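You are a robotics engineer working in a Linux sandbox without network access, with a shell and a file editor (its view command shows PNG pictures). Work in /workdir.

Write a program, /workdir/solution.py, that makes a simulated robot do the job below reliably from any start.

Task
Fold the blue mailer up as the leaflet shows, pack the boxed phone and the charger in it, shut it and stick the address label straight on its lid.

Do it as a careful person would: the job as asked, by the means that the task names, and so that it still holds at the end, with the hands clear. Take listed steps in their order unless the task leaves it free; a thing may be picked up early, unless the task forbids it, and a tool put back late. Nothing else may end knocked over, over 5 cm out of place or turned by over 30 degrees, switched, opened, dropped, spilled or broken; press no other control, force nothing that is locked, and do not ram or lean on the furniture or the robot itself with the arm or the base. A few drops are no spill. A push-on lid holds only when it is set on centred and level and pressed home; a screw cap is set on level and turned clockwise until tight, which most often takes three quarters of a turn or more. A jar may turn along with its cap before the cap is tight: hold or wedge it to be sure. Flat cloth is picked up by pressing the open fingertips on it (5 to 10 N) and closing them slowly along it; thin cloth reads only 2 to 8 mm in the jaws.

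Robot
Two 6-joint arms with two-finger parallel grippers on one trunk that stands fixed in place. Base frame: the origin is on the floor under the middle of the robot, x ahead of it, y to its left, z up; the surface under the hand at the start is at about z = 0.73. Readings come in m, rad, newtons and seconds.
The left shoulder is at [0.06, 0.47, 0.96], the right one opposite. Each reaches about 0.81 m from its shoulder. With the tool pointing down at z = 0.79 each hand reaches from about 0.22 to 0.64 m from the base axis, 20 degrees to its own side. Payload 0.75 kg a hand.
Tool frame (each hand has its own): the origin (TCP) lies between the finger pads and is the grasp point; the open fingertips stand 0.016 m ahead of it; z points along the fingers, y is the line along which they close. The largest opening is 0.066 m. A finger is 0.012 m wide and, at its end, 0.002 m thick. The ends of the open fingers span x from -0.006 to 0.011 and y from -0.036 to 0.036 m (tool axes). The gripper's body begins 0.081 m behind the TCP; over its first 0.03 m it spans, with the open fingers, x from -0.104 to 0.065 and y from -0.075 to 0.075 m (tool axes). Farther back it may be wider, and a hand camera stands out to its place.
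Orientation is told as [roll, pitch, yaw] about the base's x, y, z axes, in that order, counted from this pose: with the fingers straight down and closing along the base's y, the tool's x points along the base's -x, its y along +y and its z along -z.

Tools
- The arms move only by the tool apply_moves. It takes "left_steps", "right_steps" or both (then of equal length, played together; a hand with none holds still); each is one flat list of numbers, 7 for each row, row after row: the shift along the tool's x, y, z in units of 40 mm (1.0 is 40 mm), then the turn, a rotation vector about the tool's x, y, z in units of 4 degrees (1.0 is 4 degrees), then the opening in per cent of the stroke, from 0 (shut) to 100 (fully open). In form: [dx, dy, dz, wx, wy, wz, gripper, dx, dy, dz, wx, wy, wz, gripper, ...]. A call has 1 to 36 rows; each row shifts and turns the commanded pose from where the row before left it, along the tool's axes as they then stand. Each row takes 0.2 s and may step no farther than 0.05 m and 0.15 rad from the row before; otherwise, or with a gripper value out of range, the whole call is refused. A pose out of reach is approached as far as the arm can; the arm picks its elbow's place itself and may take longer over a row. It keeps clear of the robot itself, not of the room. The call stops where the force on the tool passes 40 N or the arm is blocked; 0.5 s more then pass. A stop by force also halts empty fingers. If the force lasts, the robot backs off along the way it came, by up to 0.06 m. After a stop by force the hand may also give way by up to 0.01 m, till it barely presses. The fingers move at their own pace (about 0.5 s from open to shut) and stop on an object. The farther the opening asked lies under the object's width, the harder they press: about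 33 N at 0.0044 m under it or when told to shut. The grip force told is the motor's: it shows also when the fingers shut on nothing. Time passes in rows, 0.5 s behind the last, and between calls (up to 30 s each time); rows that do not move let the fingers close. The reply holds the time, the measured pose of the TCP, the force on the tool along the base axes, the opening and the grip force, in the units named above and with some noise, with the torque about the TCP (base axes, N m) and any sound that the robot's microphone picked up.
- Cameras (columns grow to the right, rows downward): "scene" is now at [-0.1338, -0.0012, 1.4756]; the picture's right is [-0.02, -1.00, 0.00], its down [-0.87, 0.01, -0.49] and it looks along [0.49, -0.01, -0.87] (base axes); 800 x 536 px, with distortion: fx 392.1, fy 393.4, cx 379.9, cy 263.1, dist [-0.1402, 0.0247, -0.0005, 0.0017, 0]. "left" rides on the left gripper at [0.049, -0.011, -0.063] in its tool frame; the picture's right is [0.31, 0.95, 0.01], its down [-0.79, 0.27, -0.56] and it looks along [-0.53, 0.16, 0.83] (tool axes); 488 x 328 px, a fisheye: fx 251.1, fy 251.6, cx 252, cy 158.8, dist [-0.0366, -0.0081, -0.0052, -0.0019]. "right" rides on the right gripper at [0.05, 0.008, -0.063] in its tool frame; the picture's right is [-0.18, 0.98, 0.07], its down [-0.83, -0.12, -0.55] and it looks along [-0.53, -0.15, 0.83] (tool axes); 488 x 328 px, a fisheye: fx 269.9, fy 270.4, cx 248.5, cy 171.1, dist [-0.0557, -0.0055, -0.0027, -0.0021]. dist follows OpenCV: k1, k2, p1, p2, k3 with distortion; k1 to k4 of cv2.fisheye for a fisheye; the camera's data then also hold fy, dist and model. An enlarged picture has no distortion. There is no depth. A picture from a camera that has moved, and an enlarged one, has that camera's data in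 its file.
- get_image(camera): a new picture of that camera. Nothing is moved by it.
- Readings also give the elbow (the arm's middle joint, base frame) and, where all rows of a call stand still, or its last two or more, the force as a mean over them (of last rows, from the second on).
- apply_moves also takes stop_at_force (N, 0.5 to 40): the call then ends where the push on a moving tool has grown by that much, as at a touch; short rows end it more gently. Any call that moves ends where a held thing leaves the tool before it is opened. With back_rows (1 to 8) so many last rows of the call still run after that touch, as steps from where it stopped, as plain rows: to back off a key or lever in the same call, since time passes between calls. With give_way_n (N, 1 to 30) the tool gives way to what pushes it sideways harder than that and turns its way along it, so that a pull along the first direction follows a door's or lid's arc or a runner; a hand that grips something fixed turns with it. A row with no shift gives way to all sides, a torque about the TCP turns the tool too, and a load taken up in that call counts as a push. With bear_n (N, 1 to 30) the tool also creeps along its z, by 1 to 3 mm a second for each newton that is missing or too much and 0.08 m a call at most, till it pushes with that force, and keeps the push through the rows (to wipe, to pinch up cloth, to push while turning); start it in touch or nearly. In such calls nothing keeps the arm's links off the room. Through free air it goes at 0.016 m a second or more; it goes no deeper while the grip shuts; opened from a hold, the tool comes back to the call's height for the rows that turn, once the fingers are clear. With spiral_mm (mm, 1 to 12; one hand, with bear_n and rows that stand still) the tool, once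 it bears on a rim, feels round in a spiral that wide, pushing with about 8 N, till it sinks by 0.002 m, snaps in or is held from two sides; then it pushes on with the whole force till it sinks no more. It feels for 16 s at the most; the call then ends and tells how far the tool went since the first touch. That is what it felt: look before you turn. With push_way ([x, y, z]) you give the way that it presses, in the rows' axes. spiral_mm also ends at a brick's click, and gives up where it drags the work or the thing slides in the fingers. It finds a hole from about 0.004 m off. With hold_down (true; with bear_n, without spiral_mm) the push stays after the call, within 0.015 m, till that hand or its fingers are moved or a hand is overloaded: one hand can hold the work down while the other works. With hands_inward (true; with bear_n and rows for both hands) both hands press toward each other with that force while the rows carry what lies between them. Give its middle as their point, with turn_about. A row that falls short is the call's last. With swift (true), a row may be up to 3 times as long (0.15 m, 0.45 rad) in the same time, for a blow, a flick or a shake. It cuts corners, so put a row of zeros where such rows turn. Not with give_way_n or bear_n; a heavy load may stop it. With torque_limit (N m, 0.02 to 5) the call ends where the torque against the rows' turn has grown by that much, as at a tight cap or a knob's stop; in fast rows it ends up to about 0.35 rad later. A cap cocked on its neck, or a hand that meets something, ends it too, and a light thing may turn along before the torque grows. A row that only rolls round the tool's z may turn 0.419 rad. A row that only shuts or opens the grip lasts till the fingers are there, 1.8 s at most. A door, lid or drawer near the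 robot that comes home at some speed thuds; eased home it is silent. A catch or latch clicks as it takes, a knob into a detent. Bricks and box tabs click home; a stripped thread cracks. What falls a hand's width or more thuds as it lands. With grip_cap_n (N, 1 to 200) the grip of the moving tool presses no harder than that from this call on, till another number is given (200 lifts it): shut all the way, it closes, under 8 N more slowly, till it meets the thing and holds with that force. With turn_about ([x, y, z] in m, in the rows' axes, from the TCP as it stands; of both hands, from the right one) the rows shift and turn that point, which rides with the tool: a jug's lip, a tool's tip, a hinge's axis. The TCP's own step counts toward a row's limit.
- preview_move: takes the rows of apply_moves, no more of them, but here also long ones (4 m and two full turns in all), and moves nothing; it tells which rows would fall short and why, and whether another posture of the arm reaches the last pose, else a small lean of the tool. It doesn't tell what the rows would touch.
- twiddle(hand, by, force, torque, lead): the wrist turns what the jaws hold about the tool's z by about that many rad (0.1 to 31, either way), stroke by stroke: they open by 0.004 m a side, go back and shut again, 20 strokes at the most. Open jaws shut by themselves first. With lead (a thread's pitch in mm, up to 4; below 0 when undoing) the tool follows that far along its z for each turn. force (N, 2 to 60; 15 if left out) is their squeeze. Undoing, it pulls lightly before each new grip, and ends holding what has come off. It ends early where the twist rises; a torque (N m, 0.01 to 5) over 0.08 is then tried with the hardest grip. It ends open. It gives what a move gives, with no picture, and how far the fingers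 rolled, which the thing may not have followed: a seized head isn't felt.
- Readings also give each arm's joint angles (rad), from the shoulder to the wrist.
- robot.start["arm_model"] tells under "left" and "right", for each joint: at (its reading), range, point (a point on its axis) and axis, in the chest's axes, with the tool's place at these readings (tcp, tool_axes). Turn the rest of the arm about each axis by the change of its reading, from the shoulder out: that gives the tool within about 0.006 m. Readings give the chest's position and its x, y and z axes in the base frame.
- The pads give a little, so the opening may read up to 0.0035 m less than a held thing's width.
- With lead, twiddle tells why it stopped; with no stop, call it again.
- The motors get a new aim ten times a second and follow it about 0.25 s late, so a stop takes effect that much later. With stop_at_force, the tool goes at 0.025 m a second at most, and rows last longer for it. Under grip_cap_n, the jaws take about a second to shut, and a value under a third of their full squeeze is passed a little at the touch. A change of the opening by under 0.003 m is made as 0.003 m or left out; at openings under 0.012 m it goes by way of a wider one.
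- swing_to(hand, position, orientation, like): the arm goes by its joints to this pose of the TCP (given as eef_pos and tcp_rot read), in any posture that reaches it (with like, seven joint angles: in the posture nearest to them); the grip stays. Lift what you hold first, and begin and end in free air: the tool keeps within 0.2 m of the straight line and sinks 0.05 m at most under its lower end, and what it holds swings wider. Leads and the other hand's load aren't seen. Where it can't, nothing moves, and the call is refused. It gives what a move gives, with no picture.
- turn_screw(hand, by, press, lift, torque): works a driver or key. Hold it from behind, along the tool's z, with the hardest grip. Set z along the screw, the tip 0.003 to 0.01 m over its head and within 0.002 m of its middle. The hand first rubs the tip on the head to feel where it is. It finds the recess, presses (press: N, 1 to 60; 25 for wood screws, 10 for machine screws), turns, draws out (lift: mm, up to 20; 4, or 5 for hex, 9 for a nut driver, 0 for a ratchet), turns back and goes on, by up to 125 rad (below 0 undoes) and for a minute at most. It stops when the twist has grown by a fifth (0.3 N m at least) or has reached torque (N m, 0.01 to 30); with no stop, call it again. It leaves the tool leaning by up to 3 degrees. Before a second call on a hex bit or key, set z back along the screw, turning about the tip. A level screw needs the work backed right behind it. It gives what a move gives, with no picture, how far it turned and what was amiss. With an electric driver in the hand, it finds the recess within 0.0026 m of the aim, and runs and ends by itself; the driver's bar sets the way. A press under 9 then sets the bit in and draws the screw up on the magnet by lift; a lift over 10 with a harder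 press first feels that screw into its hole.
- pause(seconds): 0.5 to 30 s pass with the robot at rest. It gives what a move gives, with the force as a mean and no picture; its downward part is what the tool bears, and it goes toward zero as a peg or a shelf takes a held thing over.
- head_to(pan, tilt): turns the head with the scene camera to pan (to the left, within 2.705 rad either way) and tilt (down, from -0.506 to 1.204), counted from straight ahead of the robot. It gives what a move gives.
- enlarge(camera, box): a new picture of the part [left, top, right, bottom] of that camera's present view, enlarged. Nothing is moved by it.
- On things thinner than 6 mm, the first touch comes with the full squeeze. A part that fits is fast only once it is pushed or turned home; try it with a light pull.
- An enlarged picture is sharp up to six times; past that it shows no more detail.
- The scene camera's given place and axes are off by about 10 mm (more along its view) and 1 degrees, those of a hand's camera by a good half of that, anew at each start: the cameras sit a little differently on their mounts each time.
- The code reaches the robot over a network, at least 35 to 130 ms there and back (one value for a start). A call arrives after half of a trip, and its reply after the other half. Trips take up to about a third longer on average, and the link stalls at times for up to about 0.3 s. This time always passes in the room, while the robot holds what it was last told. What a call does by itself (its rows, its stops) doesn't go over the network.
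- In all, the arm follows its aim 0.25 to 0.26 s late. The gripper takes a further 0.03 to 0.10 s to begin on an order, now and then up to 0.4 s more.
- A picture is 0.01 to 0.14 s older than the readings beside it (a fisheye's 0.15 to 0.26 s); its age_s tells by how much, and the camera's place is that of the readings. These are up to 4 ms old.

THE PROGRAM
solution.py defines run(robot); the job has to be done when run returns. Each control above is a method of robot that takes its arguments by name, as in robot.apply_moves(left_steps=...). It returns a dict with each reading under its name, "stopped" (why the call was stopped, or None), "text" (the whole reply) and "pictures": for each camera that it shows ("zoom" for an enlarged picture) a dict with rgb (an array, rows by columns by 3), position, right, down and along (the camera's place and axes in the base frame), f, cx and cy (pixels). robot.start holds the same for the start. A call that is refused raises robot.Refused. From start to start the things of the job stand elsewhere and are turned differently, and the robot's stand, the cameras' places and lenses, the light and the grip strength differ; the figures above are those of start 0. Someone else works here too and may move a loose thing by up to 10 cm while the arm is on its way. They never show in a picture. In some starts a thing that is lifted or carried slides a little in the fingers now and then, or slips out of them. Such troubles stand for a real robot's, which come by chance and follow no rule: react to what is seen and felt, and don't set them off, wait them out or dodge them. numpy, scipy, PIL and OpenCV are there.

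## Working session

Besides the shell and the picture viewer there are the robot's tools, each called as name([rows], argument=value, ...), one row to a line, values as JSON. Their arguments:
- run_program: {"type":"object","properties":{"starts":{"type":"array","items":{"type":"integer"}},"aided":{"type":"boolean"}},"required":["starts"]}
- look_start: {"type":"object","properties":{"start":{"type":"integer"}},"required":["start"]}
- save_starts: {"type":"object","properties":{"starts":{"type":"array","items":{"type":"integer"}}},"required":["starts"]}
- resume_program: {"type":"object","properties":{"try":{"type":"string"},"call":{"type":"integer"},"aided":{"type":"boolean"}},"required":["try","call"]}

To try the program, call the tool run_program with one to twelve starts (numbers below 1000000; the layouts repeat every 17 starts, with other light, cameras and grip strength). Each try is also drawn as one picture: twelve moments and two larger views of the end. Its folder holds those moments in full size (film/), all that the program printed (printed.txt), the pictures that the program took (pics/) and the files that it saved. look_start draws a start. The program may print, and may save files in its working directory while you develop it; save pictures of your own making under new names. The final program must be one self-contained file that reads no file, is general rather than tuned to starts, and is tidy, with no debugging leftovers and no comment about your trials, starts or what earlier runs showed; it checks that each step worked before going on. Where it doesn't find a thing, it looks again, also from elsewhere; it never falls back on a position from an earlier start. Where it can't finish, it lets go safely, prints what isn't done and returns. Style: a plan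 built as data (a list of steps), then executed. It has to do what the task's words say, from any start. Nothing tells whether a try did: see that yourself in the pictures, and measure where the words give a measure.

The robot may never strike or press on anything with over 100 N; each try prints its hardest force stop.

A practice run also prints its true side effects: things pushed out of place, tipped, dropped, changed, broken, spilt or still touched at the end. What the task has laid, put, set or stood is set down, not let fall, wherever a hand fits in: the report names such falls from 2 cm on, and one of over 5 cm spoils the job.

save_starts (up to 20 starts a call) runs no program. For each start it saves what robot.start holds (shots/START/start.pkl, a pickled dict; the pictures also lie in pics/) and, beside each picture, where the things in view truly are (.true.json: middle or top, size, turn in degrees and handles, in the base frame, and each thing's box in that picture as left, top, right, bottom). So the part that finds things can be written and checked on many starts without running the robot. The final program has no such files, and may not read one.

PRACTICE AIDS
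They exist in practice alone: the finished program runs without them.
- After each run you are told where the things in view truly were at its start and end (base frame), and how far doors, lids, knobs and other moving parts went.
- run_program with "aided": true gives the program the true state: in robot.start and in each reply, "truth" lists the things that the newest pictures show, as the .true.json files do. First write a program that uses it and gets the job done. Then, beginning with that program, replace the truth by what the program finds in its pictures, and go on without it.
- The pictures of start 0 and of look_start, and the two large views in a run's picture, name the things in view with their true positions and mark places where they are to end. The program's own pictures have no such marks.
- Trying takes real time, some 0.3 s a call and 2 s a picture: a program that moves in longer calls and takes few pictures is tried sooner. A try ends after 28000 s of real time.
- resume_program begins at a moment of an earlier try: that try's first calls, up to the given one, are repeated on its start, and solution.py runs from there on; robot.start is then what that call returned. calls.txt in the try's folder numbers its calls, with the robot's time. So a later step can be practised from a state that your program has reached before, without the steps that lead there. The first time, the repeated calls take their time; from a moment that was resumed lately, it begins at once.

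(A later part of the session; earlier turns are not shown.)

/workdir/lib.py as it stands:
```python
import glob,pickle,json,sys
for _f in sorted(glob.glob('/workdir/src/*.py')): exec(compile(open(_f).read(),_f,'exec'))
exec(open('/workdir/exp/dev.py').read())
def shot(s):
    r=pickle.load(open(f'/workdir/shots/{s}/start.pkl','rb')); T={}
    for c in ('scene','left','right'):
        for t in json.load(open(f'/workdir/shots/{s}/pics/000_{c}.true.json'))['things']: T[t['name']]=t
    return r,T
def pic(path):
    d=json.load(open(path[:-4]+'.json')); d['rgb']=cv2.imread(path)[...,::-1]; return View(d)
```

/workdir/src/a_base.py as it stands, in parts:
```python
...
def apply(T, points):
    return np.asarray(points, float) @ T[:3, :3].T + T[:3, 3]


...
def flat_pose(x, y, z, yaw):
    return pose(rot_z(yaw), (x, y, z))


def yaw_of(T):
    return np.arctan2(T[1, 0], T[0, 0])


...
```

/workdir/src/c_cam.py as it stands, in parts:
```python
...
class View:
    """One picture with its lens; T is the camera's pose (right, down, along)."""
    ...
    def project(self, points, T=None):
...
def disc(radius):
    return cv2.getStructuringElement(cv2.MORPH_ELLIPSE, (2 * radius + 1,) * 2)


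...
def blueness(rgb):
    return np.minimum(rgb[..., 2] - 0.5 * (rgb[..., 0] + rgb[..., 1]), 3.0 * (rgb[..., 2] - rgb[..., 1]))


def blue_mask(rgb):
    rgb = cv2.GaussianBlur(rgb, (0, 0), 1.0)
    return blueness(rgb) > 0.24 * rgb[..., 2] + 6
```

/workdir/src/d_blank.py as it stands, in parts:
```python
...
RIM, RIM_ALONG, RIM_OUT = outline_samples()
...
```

```bash
cd /workdir && cat src/e_panels.py src/f_track.py src/g_things.py; grep -n "blue" src/h_job.py
```

```text
# The mailer as panels on creases

def both_halves(*half):
    return [*half, *((x, -y) for x, y in half[::-1])]


def panel_table():
    """Each panel's parent, a point and the direction of its crease, and its corners, all in the flat blank."""
    table = {
        "floor": (None, (0, 0), EX, both_halves((-51.5, 93.4), (51.5, 93.4))),
        "front": ("floor", (-51.5, 0), EY, both_halves((-99, 0), (-102.2, 7.8), (-110, 11), (-110, 90), (-51.5, 90))[1:]),
        "back": ("floor", (51.5, 0), -EY, both_halves((51.5, 90), (110, 90))),
        "lid": ("back", (110.4, 0), -EY, both_halves((110.4, 82.5), (209.5, 82.5))),
        "flap": ("lid", (209.5, 0), -EY, both_halves((209.5, 77.7), (241.5, 77.7), (249.6, 75.5), (256.4, 70.6),
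                                                     (261, 63.5), (262.6, 56)))}
    ear = [(54.7, 90), (54.7, 133), (58, 136.8), (92.1, 136.8), (106.8, 112.3), (108.3, 90)]
    for side, s in SIDE.items():
        for name, parent, y, corners in (
                ("front ear", "front", 90, [(-x, y) for x, y in ear[::-1]]), ("back ear", "back", 90, ear),
                ("outer", "floor", 93.4, [(-53, 93.4), (-53, 152.3), (53, 152.3), (53, 93.4)]),
                ("top", side + " outer", 152.3, [(-49.2, 152.3), (-49, 159), (49, 159), (49.2, 152.3)]),
                ("inner", side + " top", 159, [(-49, 159), (-45.9, 215.1), (45.9, 215.1), (49, 159)]),
                ("wing", "lid", 82, [(111.5, 82), (115.3, 94.6), (121.4, 105.4), (131.2, 115.3), (142.5, 124.3),
                                     (155.5, 131.8), (185.5, 131.8), (203.5, 82)])):
            table[f"{side} {name}"] = (parent, (0, s * y), s * EX, [(x, s * y) for x, y in corners][::int(s)])
    return {name: (parent, mm(*pivot, 1.5), axis, mm(*corners)) for name, (parent, pivot, axis, corners) in table.items()}


PANELS = panel_table()


def crease_angle(name, angles):
    """The angle given for an inner wall is that of its whole roll, which it shares with the wall's top."""
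    side, _, part = name.partition(" ")
    if part not in ("top", "inner"):
        return angles.get(name, 0)
    roll = angles.get(side + " inner", 0)
    return min(0.75 * roll, 90) if part == "top" else max(0.25 * roll, roll - 90)


def panel_pose(name, angles):
    """Carries points of the flat blank to where they are with the creases at these angles (degrees)."""
    parent, pivot, axis, _ = PANELS[name]
    if parent is None:
        return np.eye(4)
    R = rotv(axis * np.radians(crease_angle(name, angles)))
    return panel_pose(parent, angles) @ pose(R, pivot - R @ pivot)


def slab(name, angles):
    """The corners of a panel's outer and inner face."""
    corners = PANELS[name][3]
    return apply(panel_pose(name, angles), [np.column_stack([corners, [z] * len(corners)]) for z in (0, CARD)])


def card_points(angles):
    return np.vstack([np.linspace(face, np.roll(face, 1, 0), 8).reshape(-1, 3)
                      for face in (slab(name, angles)[0] for name in PANELS)])


def spot(panel, angles, point):
    """Where a point of the flat blank lies now (mm), and the normal of its panel's inner face."""
    T = panel_pose(panel, angles)
    return 1000 * apply(T, mm(*point)), T[:3, 2]


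FINGER = np.array([(2 + x * (6 + 0.36 * up), y * (2 + 0.33 * up), -up)
                   for up in range(0, 61, 2) for x in (-1, 0, 1) for y in (0, 1)])


def touching(panel, angles, place, axes, fingers=(-1, 1)):
    """As spot, for a fingertip over a place on a panel's outer face when the finger just touches that face."""
    points = np.vstack([FINGER * [1, f, 1] for f in fingers]) @ axes.T @ panel_pose(panel, angles)[:3, :3] + [*place, 0]
    corners = np.float32(1000 * PANELS[panel][3])
    depth = max([z for x, y, z in points if cv2.pointPolygonTest(corners, (x, y), False) > 0], default=0)
    return spot(panel, angles, (*place, -depth))


# Following the mailer in the scene camera's pictures

def crease_range(name):
    ranges = {"ear": (-25, 135), "inner": (-15, 183), "outer": (-1, 93), "lid": (-70, 93), "wing": (-30, 130),
              "flap": (-30, 130)}
    return ranges.get(name.split()[-1], (-1, 120))


CREASES = [name for name in PANELS if name != "floor" and not name.endswith("top")]


def panel_at(points):
    """The number of the panel at places of the flat blank, -1 for none."""
    cells = np.clip(np.round(points[..., :2] * 2000 + 600), 0, 1199).astype(int)
    return PANEL_MAP[cells[..., 1], cells[..., 0]]


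def panel_rims():
    """A map of the panels, and points round each panel with its number and the way out of it."""
    panel_map, rows = np.full((1200, 1200), -1, np.int16), []
    for number, (*_, corners) in enumerate(PANELS.values()):
        cv2.fillPoly(panel_map, [np.round(corners * 2000 + 600).astype(np.int32)], number)
        sense = np.sign(cv2.contourArea(np.float32(corners), oriented=True))
        for a, b in zip(corners, np.roll(corners, -1, 0)):
            n = max(1, round(np.linalg.norm(b - a) / 0.005))
            rows += [(number, [*a + (b - a) * (i + 0.5) / n, CARD / 2], sense * np.cross([*unit(b - a), 0], EZ))
                     for i in range(n)]
    return panel_map, *map(np.array, zip(*rows))


PANEL_MAP, EDGE_PANEL, EDGE, EDGE_OUT = panel_rims()
EDGE_IS_CUT = (panel_at(EDGE + 0.001 * EDGE_OUT) < 0) & (np.abs(EDGE[:, 0]) > 0.056)


def distance_to(mask):
    return cv2.distanceTransform(np.uint8(mask == 0), cv2.DIST_L2, cv2.DIST_MASK_PRECISE)


def lookup(image, pixels):
    return ndimage.map_coordinates(image, pixels.T[::-1], order=1, mode="nearest")


def mailer_state(box, angles):
    """The mailer's x and y in mm, then its turn and the creases in degrees."""
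    return np.r_[1000 * box[:2, 3], np.degrees(yaw_of(box)), [angles[name] for name in CREASES]]


class Shape:
    """The mailer in one state, as a camera would see it."""

    def __init__(self, state, table, view):
        self.view, self.angles = view, dict(zip(CREASES, state[3:]))
        poses = {"floor": flat_pose(*state[:2] / 1000, table, np.radians(state[2]))}
        for name, (parent, pivot, axis, _) in list(PANELS.items())[1:]:
            R = rotv(axis * np.radians(crease_angle(name, self.angles)))
            poses[name] = poses[parent] @ pose(R, pivot - R @ pivot)
        self.poses = np.array(list(poses.values()))
        self.eyes = np.einsum("pij,pi->pj", self.poses[:, :3, :3], view.T[:3, 3] - self.poses[:, :3, 3])
        self.facing = np.sign(self.eyes[:, 2] - CARD / 2) * CARD / 2

    def edge_points(self, chosen, on_face=False):
        T, lift = self.poses[EDGE_PANEL[chosen]], on_face * self.facing[EDGE_PANEL[chosen], None] * EZ
        return np.einsum("nij,nj->ni", T[:, :3, :3], EDGE[chosen] + lift) + T[:, :3, 3]

    def silhouette(self, scale=1):
        image = np.zeros(self.view.size[::-1] // scale, np.uint8)
        faces = [corners @ T[:3, :2].T + T[:3, 2] * (CARD / 2 + z) + T[:3, 3]
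                 for (*_, corners), T, z in zip(PANELS.values(), self.poses, self.facing)]
        pixels = np.round(((self.view.project(np.vstack(faces)) + 0.5) / scale - 0.5) * 16).astype(np.int32)
        for face in np.split(pixels, np.cumsum([len(face) for face in faces[:-1]])):
            cv2.fillPoly(image, [face], 1, shift=4)
        return image

    def outline(self):
        """The edge points that lie on the silhouette's border."""
        inner = cv2.erode(cv2.dilate(self.silhouette(), disc(6)), disc(8))
        return np.flatnonzero(lookup(np.float32(inner), self.view.project(self.edge_points(slice(None), True))) < 0.5)

    def cuts(self):
        """The points of cut edges that face the camera with no panel in between."""
        sight = self.eyes[EDGE_PANEL] - EDGE
        chosen = np.flatnonzero(EDGE_IS_CUT & ((sight * EDGE_OUT).sum(1) > 0.3 * np.linalg.norm(sight, axis=1)))
        local = (self.edge_points(chosen) - self.poses[:, None, :3, 3]) @ self.poses[:, :3, :3]
        sight = self.eyes[:, None] - local
        share = (CARD / 2 - local[..., 2:]) / sight[..., 2:]
        hidden = (share[..., 0] > 0.003) & (panel_at(local + share * sight) == np.arange(len(PANELS))[:, None])
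        return chosen[~hidden.any(0)]


class Tracker:
    """Fits the mailer's state to the blue in one picture and to the thin brown lines of its cut edges."""

    def __init__(self, view, table, hidden, other_blue):
        self.view, self.table = view, table
        blue, level = np.uint8(blue_mask(view.rgb)), blueness(cv2.GaussianBlur(view.rgb, (0, 0), 1))
        past_halfway = 2 * level > cv2.dilate(level, disc(4)) + cv2.erode(level, disc(4))
        blue = cv2.erode(blue, disc(2)) | cv2.dilate(blue, disc(2)) & past_halfway
        card = cv2.morphologyEx(cv2.morphologyEx(blue, cv2.MORPH_CLOSE, disc(6)), cv2.MORPH_OPEN, disc(2))
        dark = np.uint8(view.rgb.max(2) < 0.55 * np.median(view.rgb[..., 2][card > 0]))
        enclosed = ndimage.binary_fill_holes(card | cv2.morphologyEx(dark, cv2.MORPH_OPEN, disc(4)) & ~hidden)
        hidden = (hidden | enclosed) & (card == 0)
        unknown = np.pad((hidden | other_blue & (card > 0))[1:-1, 1:-1], 1, constant_values=True)
        self.card = np.float32(2.0 * card - 1) * ~unknown
        self.clear = distance_to(unknown)
        self.to_outline = cv2.GaussianBlur(distance_to(card) - distance_to(1 - card) + card - 0.5, (0, 0), 1)
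        warmth = cv2.GaussianBlur(view.rgb[..., 0] - 0.8 * view.rgb[..., 2], (0, 0), 1.5)
        lines = (cv2.morphologyEx(warmth, cv2.MORPH_TOPHAT, disc(7)) > 12) & (warmth > 0) & (self.to_outline < -2)
        self.to_cut = cv2.GaussianBlur(distance_to(lines) - distance_to(~lines), (0, 0), 1.5) + 2.5
        self.cut = (np.exp(-(self.to_cut / 6) ** 2) - 0.4) * (self.to_outline < -4) * (self.clear > 3)
        self.coarse = cv2.resize(self.card, tuple(view.size // 2), interpolation=cv2.INTER_AREA)

    def shape(self, state):
        return Shape(state, self.table, self.view)

    def score(self, state):
        shape = self.shape(state)
        cuts = self.view.project(shape.edge_points(shape.cuts()))
        return 4 * np.vdot(self.coarse, np.float32(shape.silhouette(2))) + 100 * lookup(self.cut, cuts).sum()

    def search(self, state):
        """The state with the mailer pushed and turned to where its silhouette fits best."""
        card = np.pad(cv2.resize(self.card, tuple(self.view.size // 4), interpolation=cv2.INTER_AREA), 50)
        middle, trials = np.array([*state[:2] / 1000, self.table]), [state]
        for yaw in range(-32, 33, 4):
            trial = state + yaw * np.eye(len(state))[2]
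            fit = cv2.matchTemplate(card, np.float32(self.shape(trial).silhouette(4)), cv2.TM_CCORR)
            shift = 4 * (np.array(cv2.minMaxLoc(fit)[3]) - 50)
            trial[:2] = 1000 * self.view.on_plane(self.view.project(middle) + shift, self.table)[0, :2]
            trials.append(trial)
        return max(trials, key=self.score)

    def scan(self, state, name, expected, trust):
        """The state with one crease at the angle that fits best; a tie goes to the expected angle."""
        i = 3 + CREASES.index(name)
        trials = [np.r_[state[:i], angle, state[i + 1:]] for angle in (state[i], *span(*crease_range(name), 5))]
        return max(trials, key=lambda trial: self.score(trial) - trust * np.log1p(abs(trial[i] - expected[i]) / 5))

    def refine(self, state, expected, spread, tolerances):
        def errors(x):
            shape = self.shape(x)
            off = np.r_[lookup(self.to_outline, self.view.project(shape.edge_points(outline, True))),
                        lookup(self.to_cut, self.view.project(shape.edge_points(cuts)))]
            return np.r_[off / np.hypot(1, off / tolerance), 3 * (x - expected) / spread]

        low, high = np.array([(-np.inf, np.inf)] * 3 + [crease_range(name) for name in CREASES]).T
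        for tolerance in tolerances:
            shape = self.shape(state)
            outline, cuts = shape.outline(), shape.cuts()
            pixels = self.view.project(shape.edge_points(outline, True))
            outline = outline[lookup(self.clear, pixels) > 2 + np.abs(lookup(self.to_outline, pixels))]
            cuts = np.setdiff1d(cuts[lookup(self.cut, self.view.project(shape.edge_points(cuts))) != 0], outline)
            state = least_squares(errors, np.clip(state, low + 0.1, high - 0.1), bounds=(low, high), max_nfev=8).x
        return state

    def fit(self, before, expected, changed, known):
        """Begin at the expected state; if that doesn't explain the picture, also as if the last step had failed."""
        spread = np.array([20, 20, 8] + [25 if name in changed else 0.1 if name in known else 5 if abs(angle) > 5 else 1.5
                                         for name, angle in zip(CREASES, expected[3:])])
        fits, free = [], [name for name in CREASES if name not in known]
        for share, moved in product((1, 0, 0.5), (True, False)):
            state = np.r_[expected[:3], (before + share * (expected - before))[3:]]
            state = self.search(state) if moved else state
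            for names, tolerances in ((changed, (8, 4)), (free, (5, 2.5, 1.5))):
                for name in names:
                    state = self.scan(state, name, expected, 30 if name in changed else 200)
                state = self.refine(state, expected, np.hypot(spread, state - expected), tolerances)
            fits.append(state)
            if self.misfit(state) < 0.008:
                break
        return max(fits, key=self.score)

    def misfit(self, state):
        """The share of the card that a state doesn't account for."""
        wrong = np.uint8(self.card * (2.0 * self.shape(state).silhouette() - 1) < 0)
        return cv2.morphologyEx(wrong, cv2.MORPH_OPEN, disc(3)).sum() / max(1, (self.card > 0).sum())


# The phone, the charger and the label's feeder

PHONE, CHARGER, LABEL = "boxed phone", "charger", "address label"
FEEDER_HEIGHT = 0.0755


class Block(namedtuple("Block", "T size")):
    """An upright cuboid; T is the pose of the middle of its top, with x along its length."""

    def clearance(self, points):
        inside = apply(inv(self.T), points)
        return np.maximum((np.abs(inside[..., :2]) - self.size[:2] / 2).max(-1), inside[..., 2])

    def points(self):
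        return apply(self.T, wireframe(cuboid((-500, 500), (-500, 500), (-1000, 0)) * self.size))


def feeder_of(label):
    return Block(label.T @ pose(p=mm(45, 0, 0)), mm(118, 120, 75))


PLATFORM = Block(pose(p=(-0.31, 0, 0.833)), np.array([1.0, 2.0, 0.1]))
PLATFORM_EDGE = cuboid((100, 192), (-550, 550), (833,))
BACKDROP = Block(pose(p=(1.1, 0, 1.1)), np.array([1.0, 2.0, 0.4]))

# A thing's usual size, the height of the outline that it shows and that outline's size, and its least contrast.
Look = namedtuple("Look", "size height outline contrast")
LOOKS = {PHONE: Look(mm(132, 56, 17), 0.017, mm(132, 56), 0.06),
         CHARGER: Look(mm(57, 41, 17), 0.0085, mm(62, 46), 0.4),
         LABEL: Look(mm(76, 56, 0), FEEDER_HEIGHT, mm(76, 56), 0.4)}


def standing_out(name, rgb):
    """A picture in which the thing is lighter than what lies round it."""
    red, green, blue = np.moveaxis(np.log(cv2.GaussianBlur(rgb, (0, 0), 0.7) + 10), -1, 0)
    if name == PHONE:
        return (green + blue) / 2 + np.clip(2 * (np.minimum(green, blue) - red) - 0.1, 0, 0.4)
    if name == CHARGER:
        return -np.where(blue_mask(rgb), np.percentile(blue, 70), np.maximum(red, blue))
    return red


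def find_outline(view, name, T, reach, turns):
    """The best place for a thing's outline in the plane of T, within reach of it, and how well its four sides show."""
    look, cell = LOOKS[name], 0.002
    light, (a, b) = standing_out(name, view.rgb), np.round(look.outline / 2 / cell).astype(int)
    band = 3 if name == CHARGER else 1
    half = np.hypot(*reach) + look.outline[0] / 2 + 0.02
    grid = np.stack([*np.meshgrid(*[np.arange(-half, half, cell)] * 2, [0], indexing="ij")], -1)[:, :, 0]
    best = (-np.inf, T)
    for yaw in np.radians(turns):
        places = grid @ rot_z(yaw).T
        pixels = view.project(apply(T, places))
        top, seen = sample(light, pixels), view.inside(pixels) & (sample(np.uint8(view.hidden), pixels) == 0)
        sides = []
        for (axis, far, length), s in product(((0, a, (2 * b - 3, 1)), (1, b, (1, 2 * a - 3))), (1, -1)):
            step = np.tanh((np.roll(top, s * band, axis) - np.roll(top, -s * (band + 1), axis)) / look.contrast)
            sides.append(np.roll(cv2.blur(step * seen, length), -s * far, axis))
        score = np.where((np.abs(places[..., :2]) <= reach).all(-1), 0.75 * np.mean(sides, 0) + 0.25 * np.min(sides, 0), -1)
        if score.max() > best[0]:
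            best = (score.max(), T @ pose(rot_z(yaw), places.reshape(-1, 3)[score.argmax()]))
    return best[::-1]


def fit_outline(view, name, T, outline):
    """The exact pose and size of an outline that lies near T, and the share of it that shows."""
    light, steps = standing_out(name, view.rgb), np.arange(-8, 8.01, 0.25)
    normals = np.repeat([EX, -EX, EY, -EY], [10, 10, 20, 20], 0)
    along = np.cross(EZ, normals) * np.concatenate([np.linspace(-0.8, 0.8, n) for n in (10, 10, 20, 20)])[:, None]
    size = 1000 * np.array([*outline, 0])
    for width in (5, 2.5):
        rim = (normals + along) * size / 2
        pixels = view.project(apply(T, (rim[:, None] + steps[:, None] * normals[:, None]) / 1000))
        fall = -8 * ndimage.gaussian_filter1d(sample(light, pixels), 2, axis=1, order=1) / LOOKS[name].contrast
        weighted = np.log1p(np.maximum(fall, 0)) / (1 + 0.3 * (steps / width) ** 2)
        good = (weighted.max(1) > 0.25) & view.inside(pixels).all(1)
        terms = np.column_stack([normals[:, :2], np.cross(rim, normals)[:, 2] / 50, np.abs(normals[:, :2]) / 2])[good]
        fit = least_squares(lambda x: np.r_[terms @ x - steps[weighted.argmax(1)][good], 0.02 * x[:3],
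                                            np.tile(0.2 * (x[3:] + size[:2] - 1000 * outline), 6)],
                            np.zeros(5), loss="soft_l1" if width > 3 else "cauchy", f_scale=0.5)
        T, size = T @ flat_pose(*fit.x[:2] / 1000, 0, fit.x[2] / 50), size + [*fit.x[3:], 0]
    return T, size[:2] / 1000, (np.abs(fit.fun[:good.sum()]) < 1).sum() / len(good)


def recognise(view, name, foot, reach, turn_range, least=0.6):
    """A thing as a block, if it shows within reach of the pose that its foot should have."""
    look = LOOKS[name]
    T, score = find_outline(view, name, foot @ pose(p=look.height * EZ), reach, span(-turn_range, turn_range, 3))
    T, outline, share = fit_outline(view, name, T, look.outline)
    inside = view.project(apply(T, cuboid(*[range(-300, 301, 100)] * 2, (0,)) * [*outline, 0]))
    if min(score, share) < least or lookup(np.float32(blue_mask(view.rgb)), inside).mean() > 0.35:
        return None
    return Block(T @ pose(p=max(0, look.size[2] - look.height) * EZ), look.size)
```

```bash
cd /workdir && cat > col1.py <<'EOF'
exec(open('lib.py').read())
import os
for s in sorted(int(x) for x in os.listdir('shots')):
    r,T=shot(s)
    b=[t for n,t in T.items() if 'post' in n or 'mailer' in n]
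    if s==0: print(b, list(T))
    line=f'{s:3d}'
    for c in ('scene','left','right'):
        v=View(r['pictures'][c]); rgb=cv2.GaussianBlur(v.rgb,(0,0),1)
        m=(rgb[...,2]>1.35*rgb[...,0]+5)
        m=cv2.erode(np.uint8(m),disc(3))>0
        card=np.median(rgb[m],0) if m.sum()>300 else np.zeros(3)
        ok=(rgb.max(2)<245)&(rgb.min(2)>25)&~m
        ratio=np.median(rgb[ok]/rgb[ok][:,1:2],0)
        line+=f' | {c[0]} {np.round(card).astype(int)} w{ratio[0]:.2f},{ratio[2]:.2f} k{blue_mask(v.rgb)[m].mean() if m.any() else 0:.2f}'
    print(line)
EOF
python3 col1.py
```

```text
[{'name': 'blue mailer', 'centre': [0.317, -0.063, 0.732], 'size': [0.186, 0.103, 0.003], 'yaw': -87.0, 'tilt': 0, 'foot_top_z': [0.73, 0.733], 'box': [260, -56, 438, 76]}, {'name': 'blue mailer inside', 'top': [0.321, -0.062, 0.733], 'size': [0.142, 0.076], 'yaw': -87.0}, {'name': 'blue mailer right back ear', 'centre': [0.403, -0.17, 0.732], 'handles': [[0.4, -0.187, 0.732]], 'moves': 'turns', 'axis': [-1.0, -0.06, 0.0], 'pivot': [0.404, -0.148, 0.732], 'now': 0.0, 'shut_open': [90.0, 0.0], 'box': [244, 54, 289, 97]}, {'name': 'blue mailer right outer wall', 'centre': [0.324, -0.185, 0.732], 'moves': 'turns', 'axis': [-1.0, -0.06, 0.0], 'pivot': [0.323, -0.156, 0.732], 'now': -0.0, 'shut_open': [90.0, 0.0], 'box': [204, -26, 280, 63]}, {'name': 'blue mailer right wall top', 'centre': [0.326, -0.218, 0.732], 'moves': 'turns', 'axis': [-1.0, -0.06, 0.0], 'pivot': [0.326, -0.215, 0.732], 'now': -0.0, 'shut_open': [90.0, 0.0], 'box': [201, -14, 233, 61]}, {'name': 'blue mailer right inner wall', 'centre': [0.328, -0.25, 0.732], 'handles': [[0.329, -0.272, 0.732]], 'moves': 'turns', 'axis': [-1.0, -0.06, 0.0], 'pivot': [0.326, -0.221, 0.732], 'now': -0.0, 'shut_open': [90.0, 0.0], 'box': [154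, -13, 228, 71]}, {'name': 'blue mailer right lid wing', 'centre': [0.484, -0.157, 0.732], 'handles': [[0.495, -0.177, 0.732]], 'moves': 'turns', 'axis': [-1.0, -0.06, 0.0], 'pivot': [0.48, -0.135, 0.732], 'now': 0.0, 'shut_open': [90.0, 0.0], 'box': [263, 96, 305, 157]}, {'name': 'blue mailer back wall', 'centre': [0.398, -0.058, 0.732], 'moves': 'turns', 'axis': [0.06, -1.0, 0.0], 'pivot': [0.369, -0.06, 0.732], 'now': -0.0, 'shut_open': [90.0, 0.0], 'box': [279, 22, 426, 109]}, {'name': 'blue mailer left inner wall', 'centre': [0.306, 0.125, 0.732], 'handles': [[0.305, 0.146, 0.732]], 'moves': 'turns', 'axis': [1.0, 0.06, 0.0], 'pivot': [0.308, 0.096, 0.732], 'now': -0.0, 'shut_open': [90.0, 0.0], 'box': [416, -35, 494, 67]}, {'name': 'blue mailer right front ear', 'centre': [0.244, -0.18, 0.732], 'handles': [[0.249, -0.196, 0.732]], 'moves': 'turns', 'axis': [-1.0, -0.06, 0.0], 'pivot': [0.241, -0.157, 0.732], 'now': -0.0, 'shut_open': [90.0, 0.0], 'box': [213, -64, 264, -20]}, {'name': 'blue mailer lid', 'centre': [0.477, -0.053, 0.732], 'moves': 'turns', 'axis': [0.06, -1.0, 0.0], 'pivot': [0.427, -0.056, 0.732], 'now': -0.0, 'shut_open': [90.0, 0.0], 'box': [294, 71, 417, 163]}, {'name': 'blue mailer left wall top', 'centre': [0.308, 0.093, 0.732], 'moves': 'turns', 'axis': [1.0, 0.06, 0.0], 'pivot': [0.308, 0.089, 0.732], 'now': -0.0, 'shut_open': [90.0, 0.0], 'box': [417, -29, 468, 54]}] ['blue mailer', 'boxed phone', 'blue mailer inside', 'charger', 'address label', 'blue mailer right back ear', 'blue mailer right outer wall', 'blue mailer right wall top', 'blue mailer right inner wall', 'blue mailer right lid wing', 'blue mailer back wall', 'label feeder', 'blue mailer left inner wall', 'blue mailer right front ear', 'blue mailer lid', 'blue mailer left wall top']
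  0 | s [ 83 124 167] w1.01,0.97 k1.00 | l [ 72 110 142] w1.01,0.84 k1.00 | r [ 68 116 149] w0.94,0.90 k0.99
  1 | s [ 83 120 148] w0.98,0.90 k0.99 | l [112 147 197] w1.12,0.94 k1.00 | r [104 147 190] w1.04,0.93 k1.00
  2 | s [ 71 102 154] w1.07,1.09 k1.00 | l [ 76 118 166] w1.00,0.97 k1.00 | r [ 87 129 178] w0.97,1.00 k1.00
  3 | s [ 70 100 144] w1.07,0.97 k1.00 | l [ 81 125 176] w0.95,0.98 k1.00 | r [ 78 127 182] w0.89,1.01 k0.99
  4 | s [ 57  92 142] w0.96,1.07 k0.98 | l [ 77 116 146] w0.99,0.88 k1.00 | r [ 68 105 147] w0.99,0.96 k1.00
  5 | s [ 67  99 140] w1.04,0.94 k1.00 | l [ 56  87 129] w0.98,1.01 k1.00 | r [ 57  88 136] w1.01,0.99 k1.00
  6 | s [ 88 108 151] w1.09,0.97 k1.00 | l [ 71 101 138] w1.00,0.82 k1.00 | r [ 64  91 125] w1.00,0.89 k1.00
  7 | s [ 66  84 117] w1.09,0.99 k1.00 | l [ 78 110 150] w1.03,0.91 k1.00 | r [ 61  94 126] w0.98,0.96 k1.00
  8 | s [ 63  86 116] w1.02,0.90 k1.00 | l [ 72 104 151] w0.98,0.91 k1.00 | r [ 70 103 140] w1.00,0.94 k1.00
  9 | s [ 78 112 161] w0.98,1.01 k1.00 | l [ 78 108 167] w1.06,0.96 k1.00 | r [ 79 110 183] w1.05,1.05 k1.00
 10 | s [ 91 129 180] w0.99,1.00 k1.00 | l [ 81 108 145] w1.10,0.94 k1.00 | r [101 141 191] w1.00,0.92 k1.00
 11 | s [ 59  92 154] w0.96,1.09 k1.00 | l [ 77 107 148] w1.08,0.93 k1.00 | r [ 68  90 139] w1.08,1.01 k1.00
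 12 | s [ 67 103 147] w1.04,1.02 k1.00 | l [ 85 124 180] w1.02,1.04 k1.00 | r [ 73 108 151] w1.06,0.94 k1.00
 13 | s [ 66  95 132] w0.99,0.95 k1.00 | l [ 70  98 136] w1.07,0.97 k1.00 | r [ 72 104 138] w1.00,0.93 k1.00
 14 | s [ 68  97 137] w1.03,1.01 k1.00 | l [ 65  99 138] w0.96,0.98 k1.00 | r [ 60  95 124] w1.05,0.91 k1.00
 15 | s [ 71 114 150] w0.96,0.97 k1.00 | l [ 90 130 178] w1.02,0.97 k1.00 | r [ 90 131 164] w1.00,0.88 k1.00
 16 | s [ 75 112 142] w0.94,0.90 k0.99 | l [ 90 115 152] w1.14,0.88 k0.99 | r [ 73 107 143] w0.99,0.92 k1.00
 17 | s [ 71  97 165] w1.02,1.11 k1.00 | l [ 60  89 149] w1.05,1.02 k1.00 | r [ 65  95 149] w0.96,0.96 k1.00
 18 | s [ 58  98 138] w0.93,1.07 k0.57 | l [ 70 109 150] w1.01,0.92 k1.00 | r [ 74 104 156] w1.10,0.92 k1.00
 19 | s [ 74 108 143] w1.05,0.92 k1.00 | l [ 90 127 170] w1.04,0.88 k1.00 | r [ 86 122 157] w1.02,0.93 k1.00
 20 | s [ 82 119 143] w0.98,0.99 k0.56 | l [ 93 139 161] w1.02,0.77 k0.72 | r [ 79 126 162] w0.95,0.91 k0.95
 21 | s [ 80 112 147] w1.03,0.88 k1.00 | l [ 75 105 142] w1.09,0.90 k0.98 | r [100 118 164] w1.17,0.93 k0.99
 22 | s [ 91 135 184] w1.02,1.00 k1.00 | l [ 90 126 162] w1.03,0.94 k1.00 | r [ 75 110 158] w1.04,0.96 k1.00
 23 | s [100 136 195] w1.04,1.01 k1.00 | l [101 135 170] w1.07,0.92 k0.98 | r [105 139 183] w1.07,0.96 k1.00
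 24 | s [103 133 155] w1.06,0.86 k0.10 | l [ 86 119 150] w1.01,0.92 k1.00 | r [ 85 122 152] w1.03,0.85 k0.97
 25 | s [102 147 199] w0.98,0.99 k1.00 | l [ 90 134 188] w1.05,0.96 k1.00 | r [113 148 193] w1.11,0.87 k1.00
 26 | s [ 92 113 149] w1.07,0.92 k0.96 | l [ 87 113 141] w1.09,0.81 k0.61 | r [ 96 121 150] w1.07,0.87 k0.47
 27 | s [ 74  96 116] w1.13,0.90 k0.09 | l [ 55  81 128] w1.09,0.89 k1.00 | r [ 90 129 159] w1.02,0.83 k0.95
 28 | s [ 78 119 182] w1.02,1.06 k1.00 | l [ 83 129 195] w0.96,0.95 k1.00 | r [ 78 114 174] w1.01,1.02 k1.00
 29 | s [ 65  99 148] w0.97,1.02 k1.00 | l [ 73 106 152] w1.07,0.94 k1.00 | r [ 75 115 171] w0.95,0.94 k1.00
 30 | s [ 79 111 168] w1.03,1.01 k1.00 | l [ 95 124 166] w1.16,0.90 k1.00 | r [114 153 199] w1.01,0.85 k1.00
 31 | s [ 56  96 141] w0.94,0.96 k1.00 | l [ 55  90 129] w0.95,0.96 k1.00 | r [ 56  91 140] w1.04,1.00 k1.00
 32 | s [100 133 174] w1.06,0.93 k1.00 | l [107 142 187] w1.10,0.90 k1.00 | r [ 90 137 176] w1.01,0.87 k1.00
 33 | s [ 84 106 160] w1.11,1.04 k1.00 | l [ 88 130 178] w0.97,0.90 k1.00 | r [ 77 109 155] w1.07,0.91 k1.00
 34 | s [ 73 108 154] w1.04,0.92 k1.00 | l [ 72 103 156] w1.05,0.99 k1.00 | r [ 72 102 158] w1.05,0.93 k1.00
 35 | s [ 87 119 143] w1.07,0.88 k0.41 | l [101 135 173] w1.09,0.89 k0.99 | r [101 128 157] w1.05,0.90 k0.30
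 36 | s [ 82 114 160] w1.01,1.00 k0.80 | l [ 68  86 136] w1.09,0.99 k1.00 | r [ 85 127 184] w0.98,1.02 k0.72
```

save_starts(starts=[37,38,39,40,41,42,43,44,45,46,47,48,49,50,51,52,53,54,55,56])

```text
shots/37: start.pkl, pics/000_scene.true.json, pics/000_right.true.json, pics/000_left.true.json
shots/38: start.pkl, pics/000_scene.true.json, pics/000_right.true.json, pics/000_left.true.json
shots/39: start.pkl, pics/000_scene.true.json, pics/000_right.true.json, pics/000_left.true.json
shots/40: start.pkl, pics/000_scene.true.json, pics/000_right.true.json, pics/000_left.true.json
shots/41: start.pkl, pics/000_scene.true.json, pics/000_right.true.json, pics/000_left.true.json
shots/42: start.pkl, pics/000_scene.true.json, pics/000_right.true.json, pics/000_left.true.json
shots/43: start.pkl, pics/000_scene.true.json, pics/000_right.true.json, pics/000_left.true.json
shots/44: start.pkl, pics/000_scene.true.json, pics/000_right.true.json, pics/000_left.true.json
shots/45: start.pkl, pics/000_scene.true.json, pics/000_right.true.json, pics/000_left.true.json
shots/46: start.pkl, pics/000_scene.true.json, pics/000_right.true.json, pics/000_left.true.json
shots/47: start.pkl, pics/000_scene.true.json, pics/000_right.true.json, pics/000_left.true.json
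shots/48: start.pkl, pics/000_scene.true.json, pics/000_right.true.json, pics/000_left.true.json
shots/49: start.pkl, pics/000_scene.true.json, pics/000_right.true.json, pics/000_left.true.json
shots/50: start.pkl, pics/000_scene.true.json, pics/000_right.true.json, pics/000_left.true.json
shots/51: start.pkl, pics/000_scene.true.json, pics/000_right.true.json, pics/000_left.true.json
shots/52: start.pkl, pics/000_scene.true.json, pics/000_right.true.json, pics/000_left.true.json
shots/53: start.pkl, pics/000_scene.true.json, pics/000_right.true.json, pics/000_left.true.json
shots/54: start.pkl, pics/000_scene.true.json, pics/000_right.true.json, pics/000_left.true.json
shots/55: start.pkl, pics/000_scene.true.json, pics/000_right.true.json, pics/000_left.true.json
shots/56: start.pkl, pics/000_scene.true.json, pics/000_right.true.json, pics/000_left.true.json
```

save_starts(starts=[57,58,59,60,61,62,63,64,65,66,67,68,69,70,71,72,73,74,75,76])

```text
shots/57: start.pkl, pics/000_scene.true.json, pics/000_right.true.json, pics/000_left.true.json
shots/58: start.pkl, pics/000_scene.true.json, pics/000_right.true.json, pics/000_left.true.json
shots/59: start.pkl, pics/000_scene.true.json, pics/000_right.true.json, pics/000_left.true.json
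shots/60: start.pkl, pics/000_scene.true.json, pics/000_right.true.json, pics/000_left.true.json
shots/61: start.pkl, pics/000_scene.true.json, pics/000_right.true.json, pics/000_left.true.json
shots/62: start.pkl, pics/000_scene.true.json, pics/000_right.true.json, pics/000_left.true.json
shots/63: start.pkl, pics/000_scene.true.json, pics/000_right.true.json, pics/000_left.true.json
shots/64: start.pkl, pics/000_scene.true.json, pics/000_right.true.json, pics/000_left.true.json
shots/65: start.pkl, pics/000_scene.true.json, pics/000_right.true.json, pics/000_left.true.json
shots/66: start.pkl, pics/000_scene.true.json, pics/000_right.true.json, pics/000_left.true.json
shots/67: start.pkl, pics/000_scene.true.json, pics/000_right.true.json, pics/000_left.true.json
shots/68: start.pkl, pics/000_scene.true.json, pics/000_right.true.json, pics/000_left.true.json
shots/69: start.pkl, pics/000_scene.true.json, pics/000_right.true.json, pics/000_left.true.json
shots/70: start.pkl, pics/000_scene.true.json, pics/000_right.true.json, pics/000_left.true.json
shots/71: start.pkl, pics/000_scene.true.json, pics/000_right.true.json, pics/000_left.true.json
shots/72: start.pkl, pics/000_scene.true.json, pics/000_right.true.json, pics/000_left.true.json
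shots/73: start.pkl, pics/000_scene.true.json, pics/000_right.true.json, pics/000_left.true.json
shots/74: start.pkl, pics/000_scene.true.json, pics/000_right.true.json, pics/000_left.true.json
shots/75: start.pkl, pics/000_scene.true.json, pics/000_right.true.json, pics/000_left.true.json
shots/76: start.pkl, pics/000_scene.true.json, pics/000_right.true.json, pics/000_left.true.json
```

save_starts(starts=[77,78,79,80,81,82,83,84,85,86,87,88,89,90,91,92,93,94,95,96])

```text
shots/77: start.pkl, pics/000_scene.true.json, pics/000_right.true.json, pics/000_left.true.json
shots/78: start.pkl, pics/000_scene.true.json, pics/000_right.true.json, pics/000_left.true.json
shots/79: start.pkl, pics/000_scene.true.json, pics/000_right.true.json, pics/000_left.true.json
shots/80: start.pkl, pics/000_scene.true.json, pics/000_right.true.json, pics/000_left.true.json
shots/81: start.pkl, pics/000_scene.true.json, pics/000_right.true.json, pics/000_left.true.json
shots/82: start.pkl, pics/000_scene.true.json, pics/000_right.true.json, pics/000_left.true.json
shots/83: start.pkl, pics/000_scene.true.json, pics/000_right.true.json, pics/000_left.true.json
shots/84: start.pkl, pics/000_scene.true.json, pics/000_right.true.json, pics/000_left.true.json
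shots/85: start.pkl, pics/000_scene.true.json, pics/000_right.true.json, pics/000_left.true.json
shots/86: start.pkl, pics/000_scene.true.json, pics/000_right.true.json, pics/000_left.true.json
shots/87: start.pkl, pics/000_scene.true.json, pics/000_right.true.json, pics/000_left.true.json
shots/88: start.pkl, pics/000_scene.true.json, pics/000_right.true.json, pics/000_left.true.json
shots/89: start.pkl, pics/000_scene.true.json, pics/000_right.true.json, pics/000_left.true.json
shots/90: start.pkl, pics/000_scene.true.json, pics/000_right.true.json, pics/000_left.true.json
shots/91: start.pkl, pics/000_scene.true.json, pics/000_right.true.json, pics/000_left.true.json
shots/92: start.pkl, pics/000_scene.true.json, pics/000_right.true.json, pics/000_left.true.json
shots/93: start.pkl, pics/000_scene.true.json, pics/000_right.true.json, pics/000_left.true.json
shots/94: start.pkl, pics/000_scene.true.json, pics/000_right.true.json, pics/000_left.true.json
shots/95: start.pkl, pics/000_scene.true.json, pics/000_right.true.json, pics/000_left.true.json
shots/96: start.pkl, pics/000_scene.true.json, pics/000_right.true.json, pics/000_left.true.json
```

```bash
cd /workdir && cat > col2.py <<'EOF'
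exec(open('lib.py').read())
import os
def hue(c):
    c=c.reshape(-1,3)+1
    return np.median(c/c[:,1:2],0)
rows=[]
for s in sorted(int(x) for x in os.listdir('shots')):
    r,T=shot(s)
    m=T['blue mailer']; blank=flat_pose(*m['centre'][:2],m['foot_top_z'][0],np.radians(m['yaw']+90))
    for c in ('scene',):
        v=View(r['pictures'][c]); rgb=cv2.GaussianBlur(v.rgb,(0,0),1)
        best=None
        for yaw in (0,np.pi):
            b=blank@flat_pose(0,0,0,yaw)
            if abs(yaw_of(b))<1.5: blank=b;break
        region=cv2.fillPoly(np.zeros(v.size[::-1],np.uint8),[np.int32(v.project(apply(blank,RIM)))],1)
        card=(cv2.erode(region,disc(3))>0)&(rgb[...,2]>1.25*rgb[...,0])&(rgb[...,2]>70)
        ring=(cv2.dilate(region,disc(25))>0)&(cv2.dilate(region,disc(12))==0)
        ring&=rgb[...,0]>1.3*np.median(rgb[card][:,0])
        hc,ht=hue(rgb[card]),hue(rgb[ring]); g=np.array([.68,1,1.41])/hc
        bal=np.minimum(rgb*g,255); d=blueness(bal)/(bal[...,2]+25)
        rows.append((s,hc[0],hc[2],hc[2]/hc[0],ht[0],ht[2],ht[2]/ht[0],*(ht*g)[::2],*np.percentile(d[cv2.erode(np.uint8(card),disc(3))>0],[2,50]),np.percentile(d[ring],98),*hue(rgb)[::2]))
A=np.array(rows); np.set_printoptions(precision=2,suppress=True,linewidth=200)
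print('s cardr cardb b/r  tabr tabb b/r  baltr baltb  d2 d50 dtab98 greyr greyb')
print(A.min(0));print(np.median(A,0));print(A.max(0))
for j in (2,3,9): print(j); print(A[A[:,j].argsort()[:5]])
for j in (2,6,11): print(j); print(A[A[:,j].argsort()[-5:]])
EOF
python3 col2.py
```

```text
s cardr cardb b/r  tabr tabb b/r  baltr baltb  d2 d50 dtab98 greyr greyb
[ 0.    0.57  1.12  1.49  0.93  0.8   0.76  0.89  0.86  0.29  0.33 -0.36  0.89  0.81]
[48.    0.7   1.39  2.01  1.02  0.94  0.93  1.    0.95  0.32  0.35 -0.01  1.02  0.98]
[96.    0.82  1.68  2.77  1.18  1.06  1.13  1.14  1.1   0.34  0.37  0.11  1.13  1.11]
2
[[83.    0.67  1.12  1.67  1.03  0.8   0.77  1.04  1.    0.31  0.36  0.02  1.03  0.81]
 [24.    0.78  1.17  1.49  1.06  0.84  0.79  0.92  1.01  0.33  0.36  0.09  1.06  0.86]
 [93.    0.69  1.17  1.7   0.97  0.86  0.89  0.96  1.04  0.33  0.36  0.08  0.96  0.87]
 [35.    0.73  1.19  1.62  1.03  0.84  0.81  0.96  0.99  0.33  0.35  0.05  1.07  0.88]
 [27.    0.78  1.2   1.53  1.18  0.9   0.76  1.03  1.05  0.32  0.34  0.05  1.13  0.9 ]]
3
[[24.    0.78  1.17  1.49  1.06  0.84  0.79  0.92  1.01  0.33  0.36  0.09  1.06  0.86]
 [27.    0.78  1.2   1.53  1.18  0.9   0.76  1.03  1.05  0.32  0.34  0.05  1.13  0.9 ]
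 [91.    0.76  1.2   1.57  1.    0.94  0.94  0.89  1.1   0.34  0.36  0.08  1.02  0.9 ]
 [57.    0.8   1.27  1.6   1.09  0.91  0.83  0.93  1.01  0.33  0.35  0.08  1.11  0.94]
 [26.    0.82  1.31  1.61  1.09  0.88  0.81  0.9   0.95  0.32  0.35 -0.1   1.06  0.92]]
9
[[31.    0.59  1.46  2.47  0.95  0.96  1.    1.1   0.92  0.29  0.35 -0.17  0.94  0.96]
 [73.    0.6   1.38  2.29  0.99  0.92  0.93  1.12  0.94  0.29  0.34 -0.11  0.97  0.95]
 [11.    0.65  1.66  2.54  0.98  1.03  1.05  1.03  0.88  0.29  0.34 -0.31  0.96  1.09]
 [82.    0.67  1.54  2.31  1.08  1.    0.93  1.1   0.91  0.29  0.34 -0.01  1.04  1.02]
 [18.    0.59  1.63  2.77  0.93  1.06  1.13  1.08  0.92  0.3   0.34 -0.16  0.93  1.07]]
2
[[47.    0.73  1.55  2.12  1.07  1.01  0.94  0.99  0.92  0.32  0.35 -0.17  1.05  1.07]
 [40.    0.66  1.56  2.35  0.97  1.06  1.1   0.99  0.96  0.31  0.36 -0.09  0.96  1.1 ]
 [18.    0.59  1.63  2.77  0.93  1.06  1.13  1.08  0.92  0.3   0.34 -0.16  0.93  1.07]
 [11.    0.65  1.66  2.54  0.98  1.03  1.05  1.03  0.88  0.29  0.34 -0.31  0.96  1.09]
 [17.    0.74  1.68  2.28  1.04  1.05  1.01  0.96  0.88  0.3   0.35 -0.14  1.02  1.11]]
6
[[ 4.    0.61  1.54  2.51  0.98  1.01  1.03  1.09  0.92  0.3   0.34 -0.18  0.96  1.07]
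 [11.    0.65  1.66  2.54  0.98  1.03  1.05  1.03  0.88  0.29  0.34 -0.31  0.96  1.09]
 [50.    0.64  1.41  2.21  0.93  0.98  1.05  0.99  0.98  0.33  0.36  0.04  0.92  1.01]
 [40.    0.66  1.56  2.35  0.97  1.06  1.1   0.99  0.96  0.31  0.36 -0.09  0.96  1.1 ]
 [18.    0.59  1.63  2.77  0.93  1.06  1.13  1.08  0.92  0.3   0.34 -0.16  0.93  1.07]]
11
[[32.    0.76  1.31  1.71  1.    0.97  0.97  0.89  1.05  0.33  0.36  0.09  1.05  0.93]
 [63.    0.62  1.22  1.98  0.95  0.89  0.94  1.04  1.02  0.33  0.36  0.09  0.89  0.92]
 [ 8.    0.74  1.34  1.81  1.01  0.86  0.85  0.93  0.9   0.31  0.34  0.09  1.01  0.9 ]
 [28.    0.66  1.52  2.31  1.03  1.03  1.    1.06  0.96  0.32  0.36  0.1   1.02  1.06]
 [76.    0.75  1.4   1.85  1.11  0.98  0.89  1.    0.99  0.32  0.35  0.11  1.09  1.03]]
```

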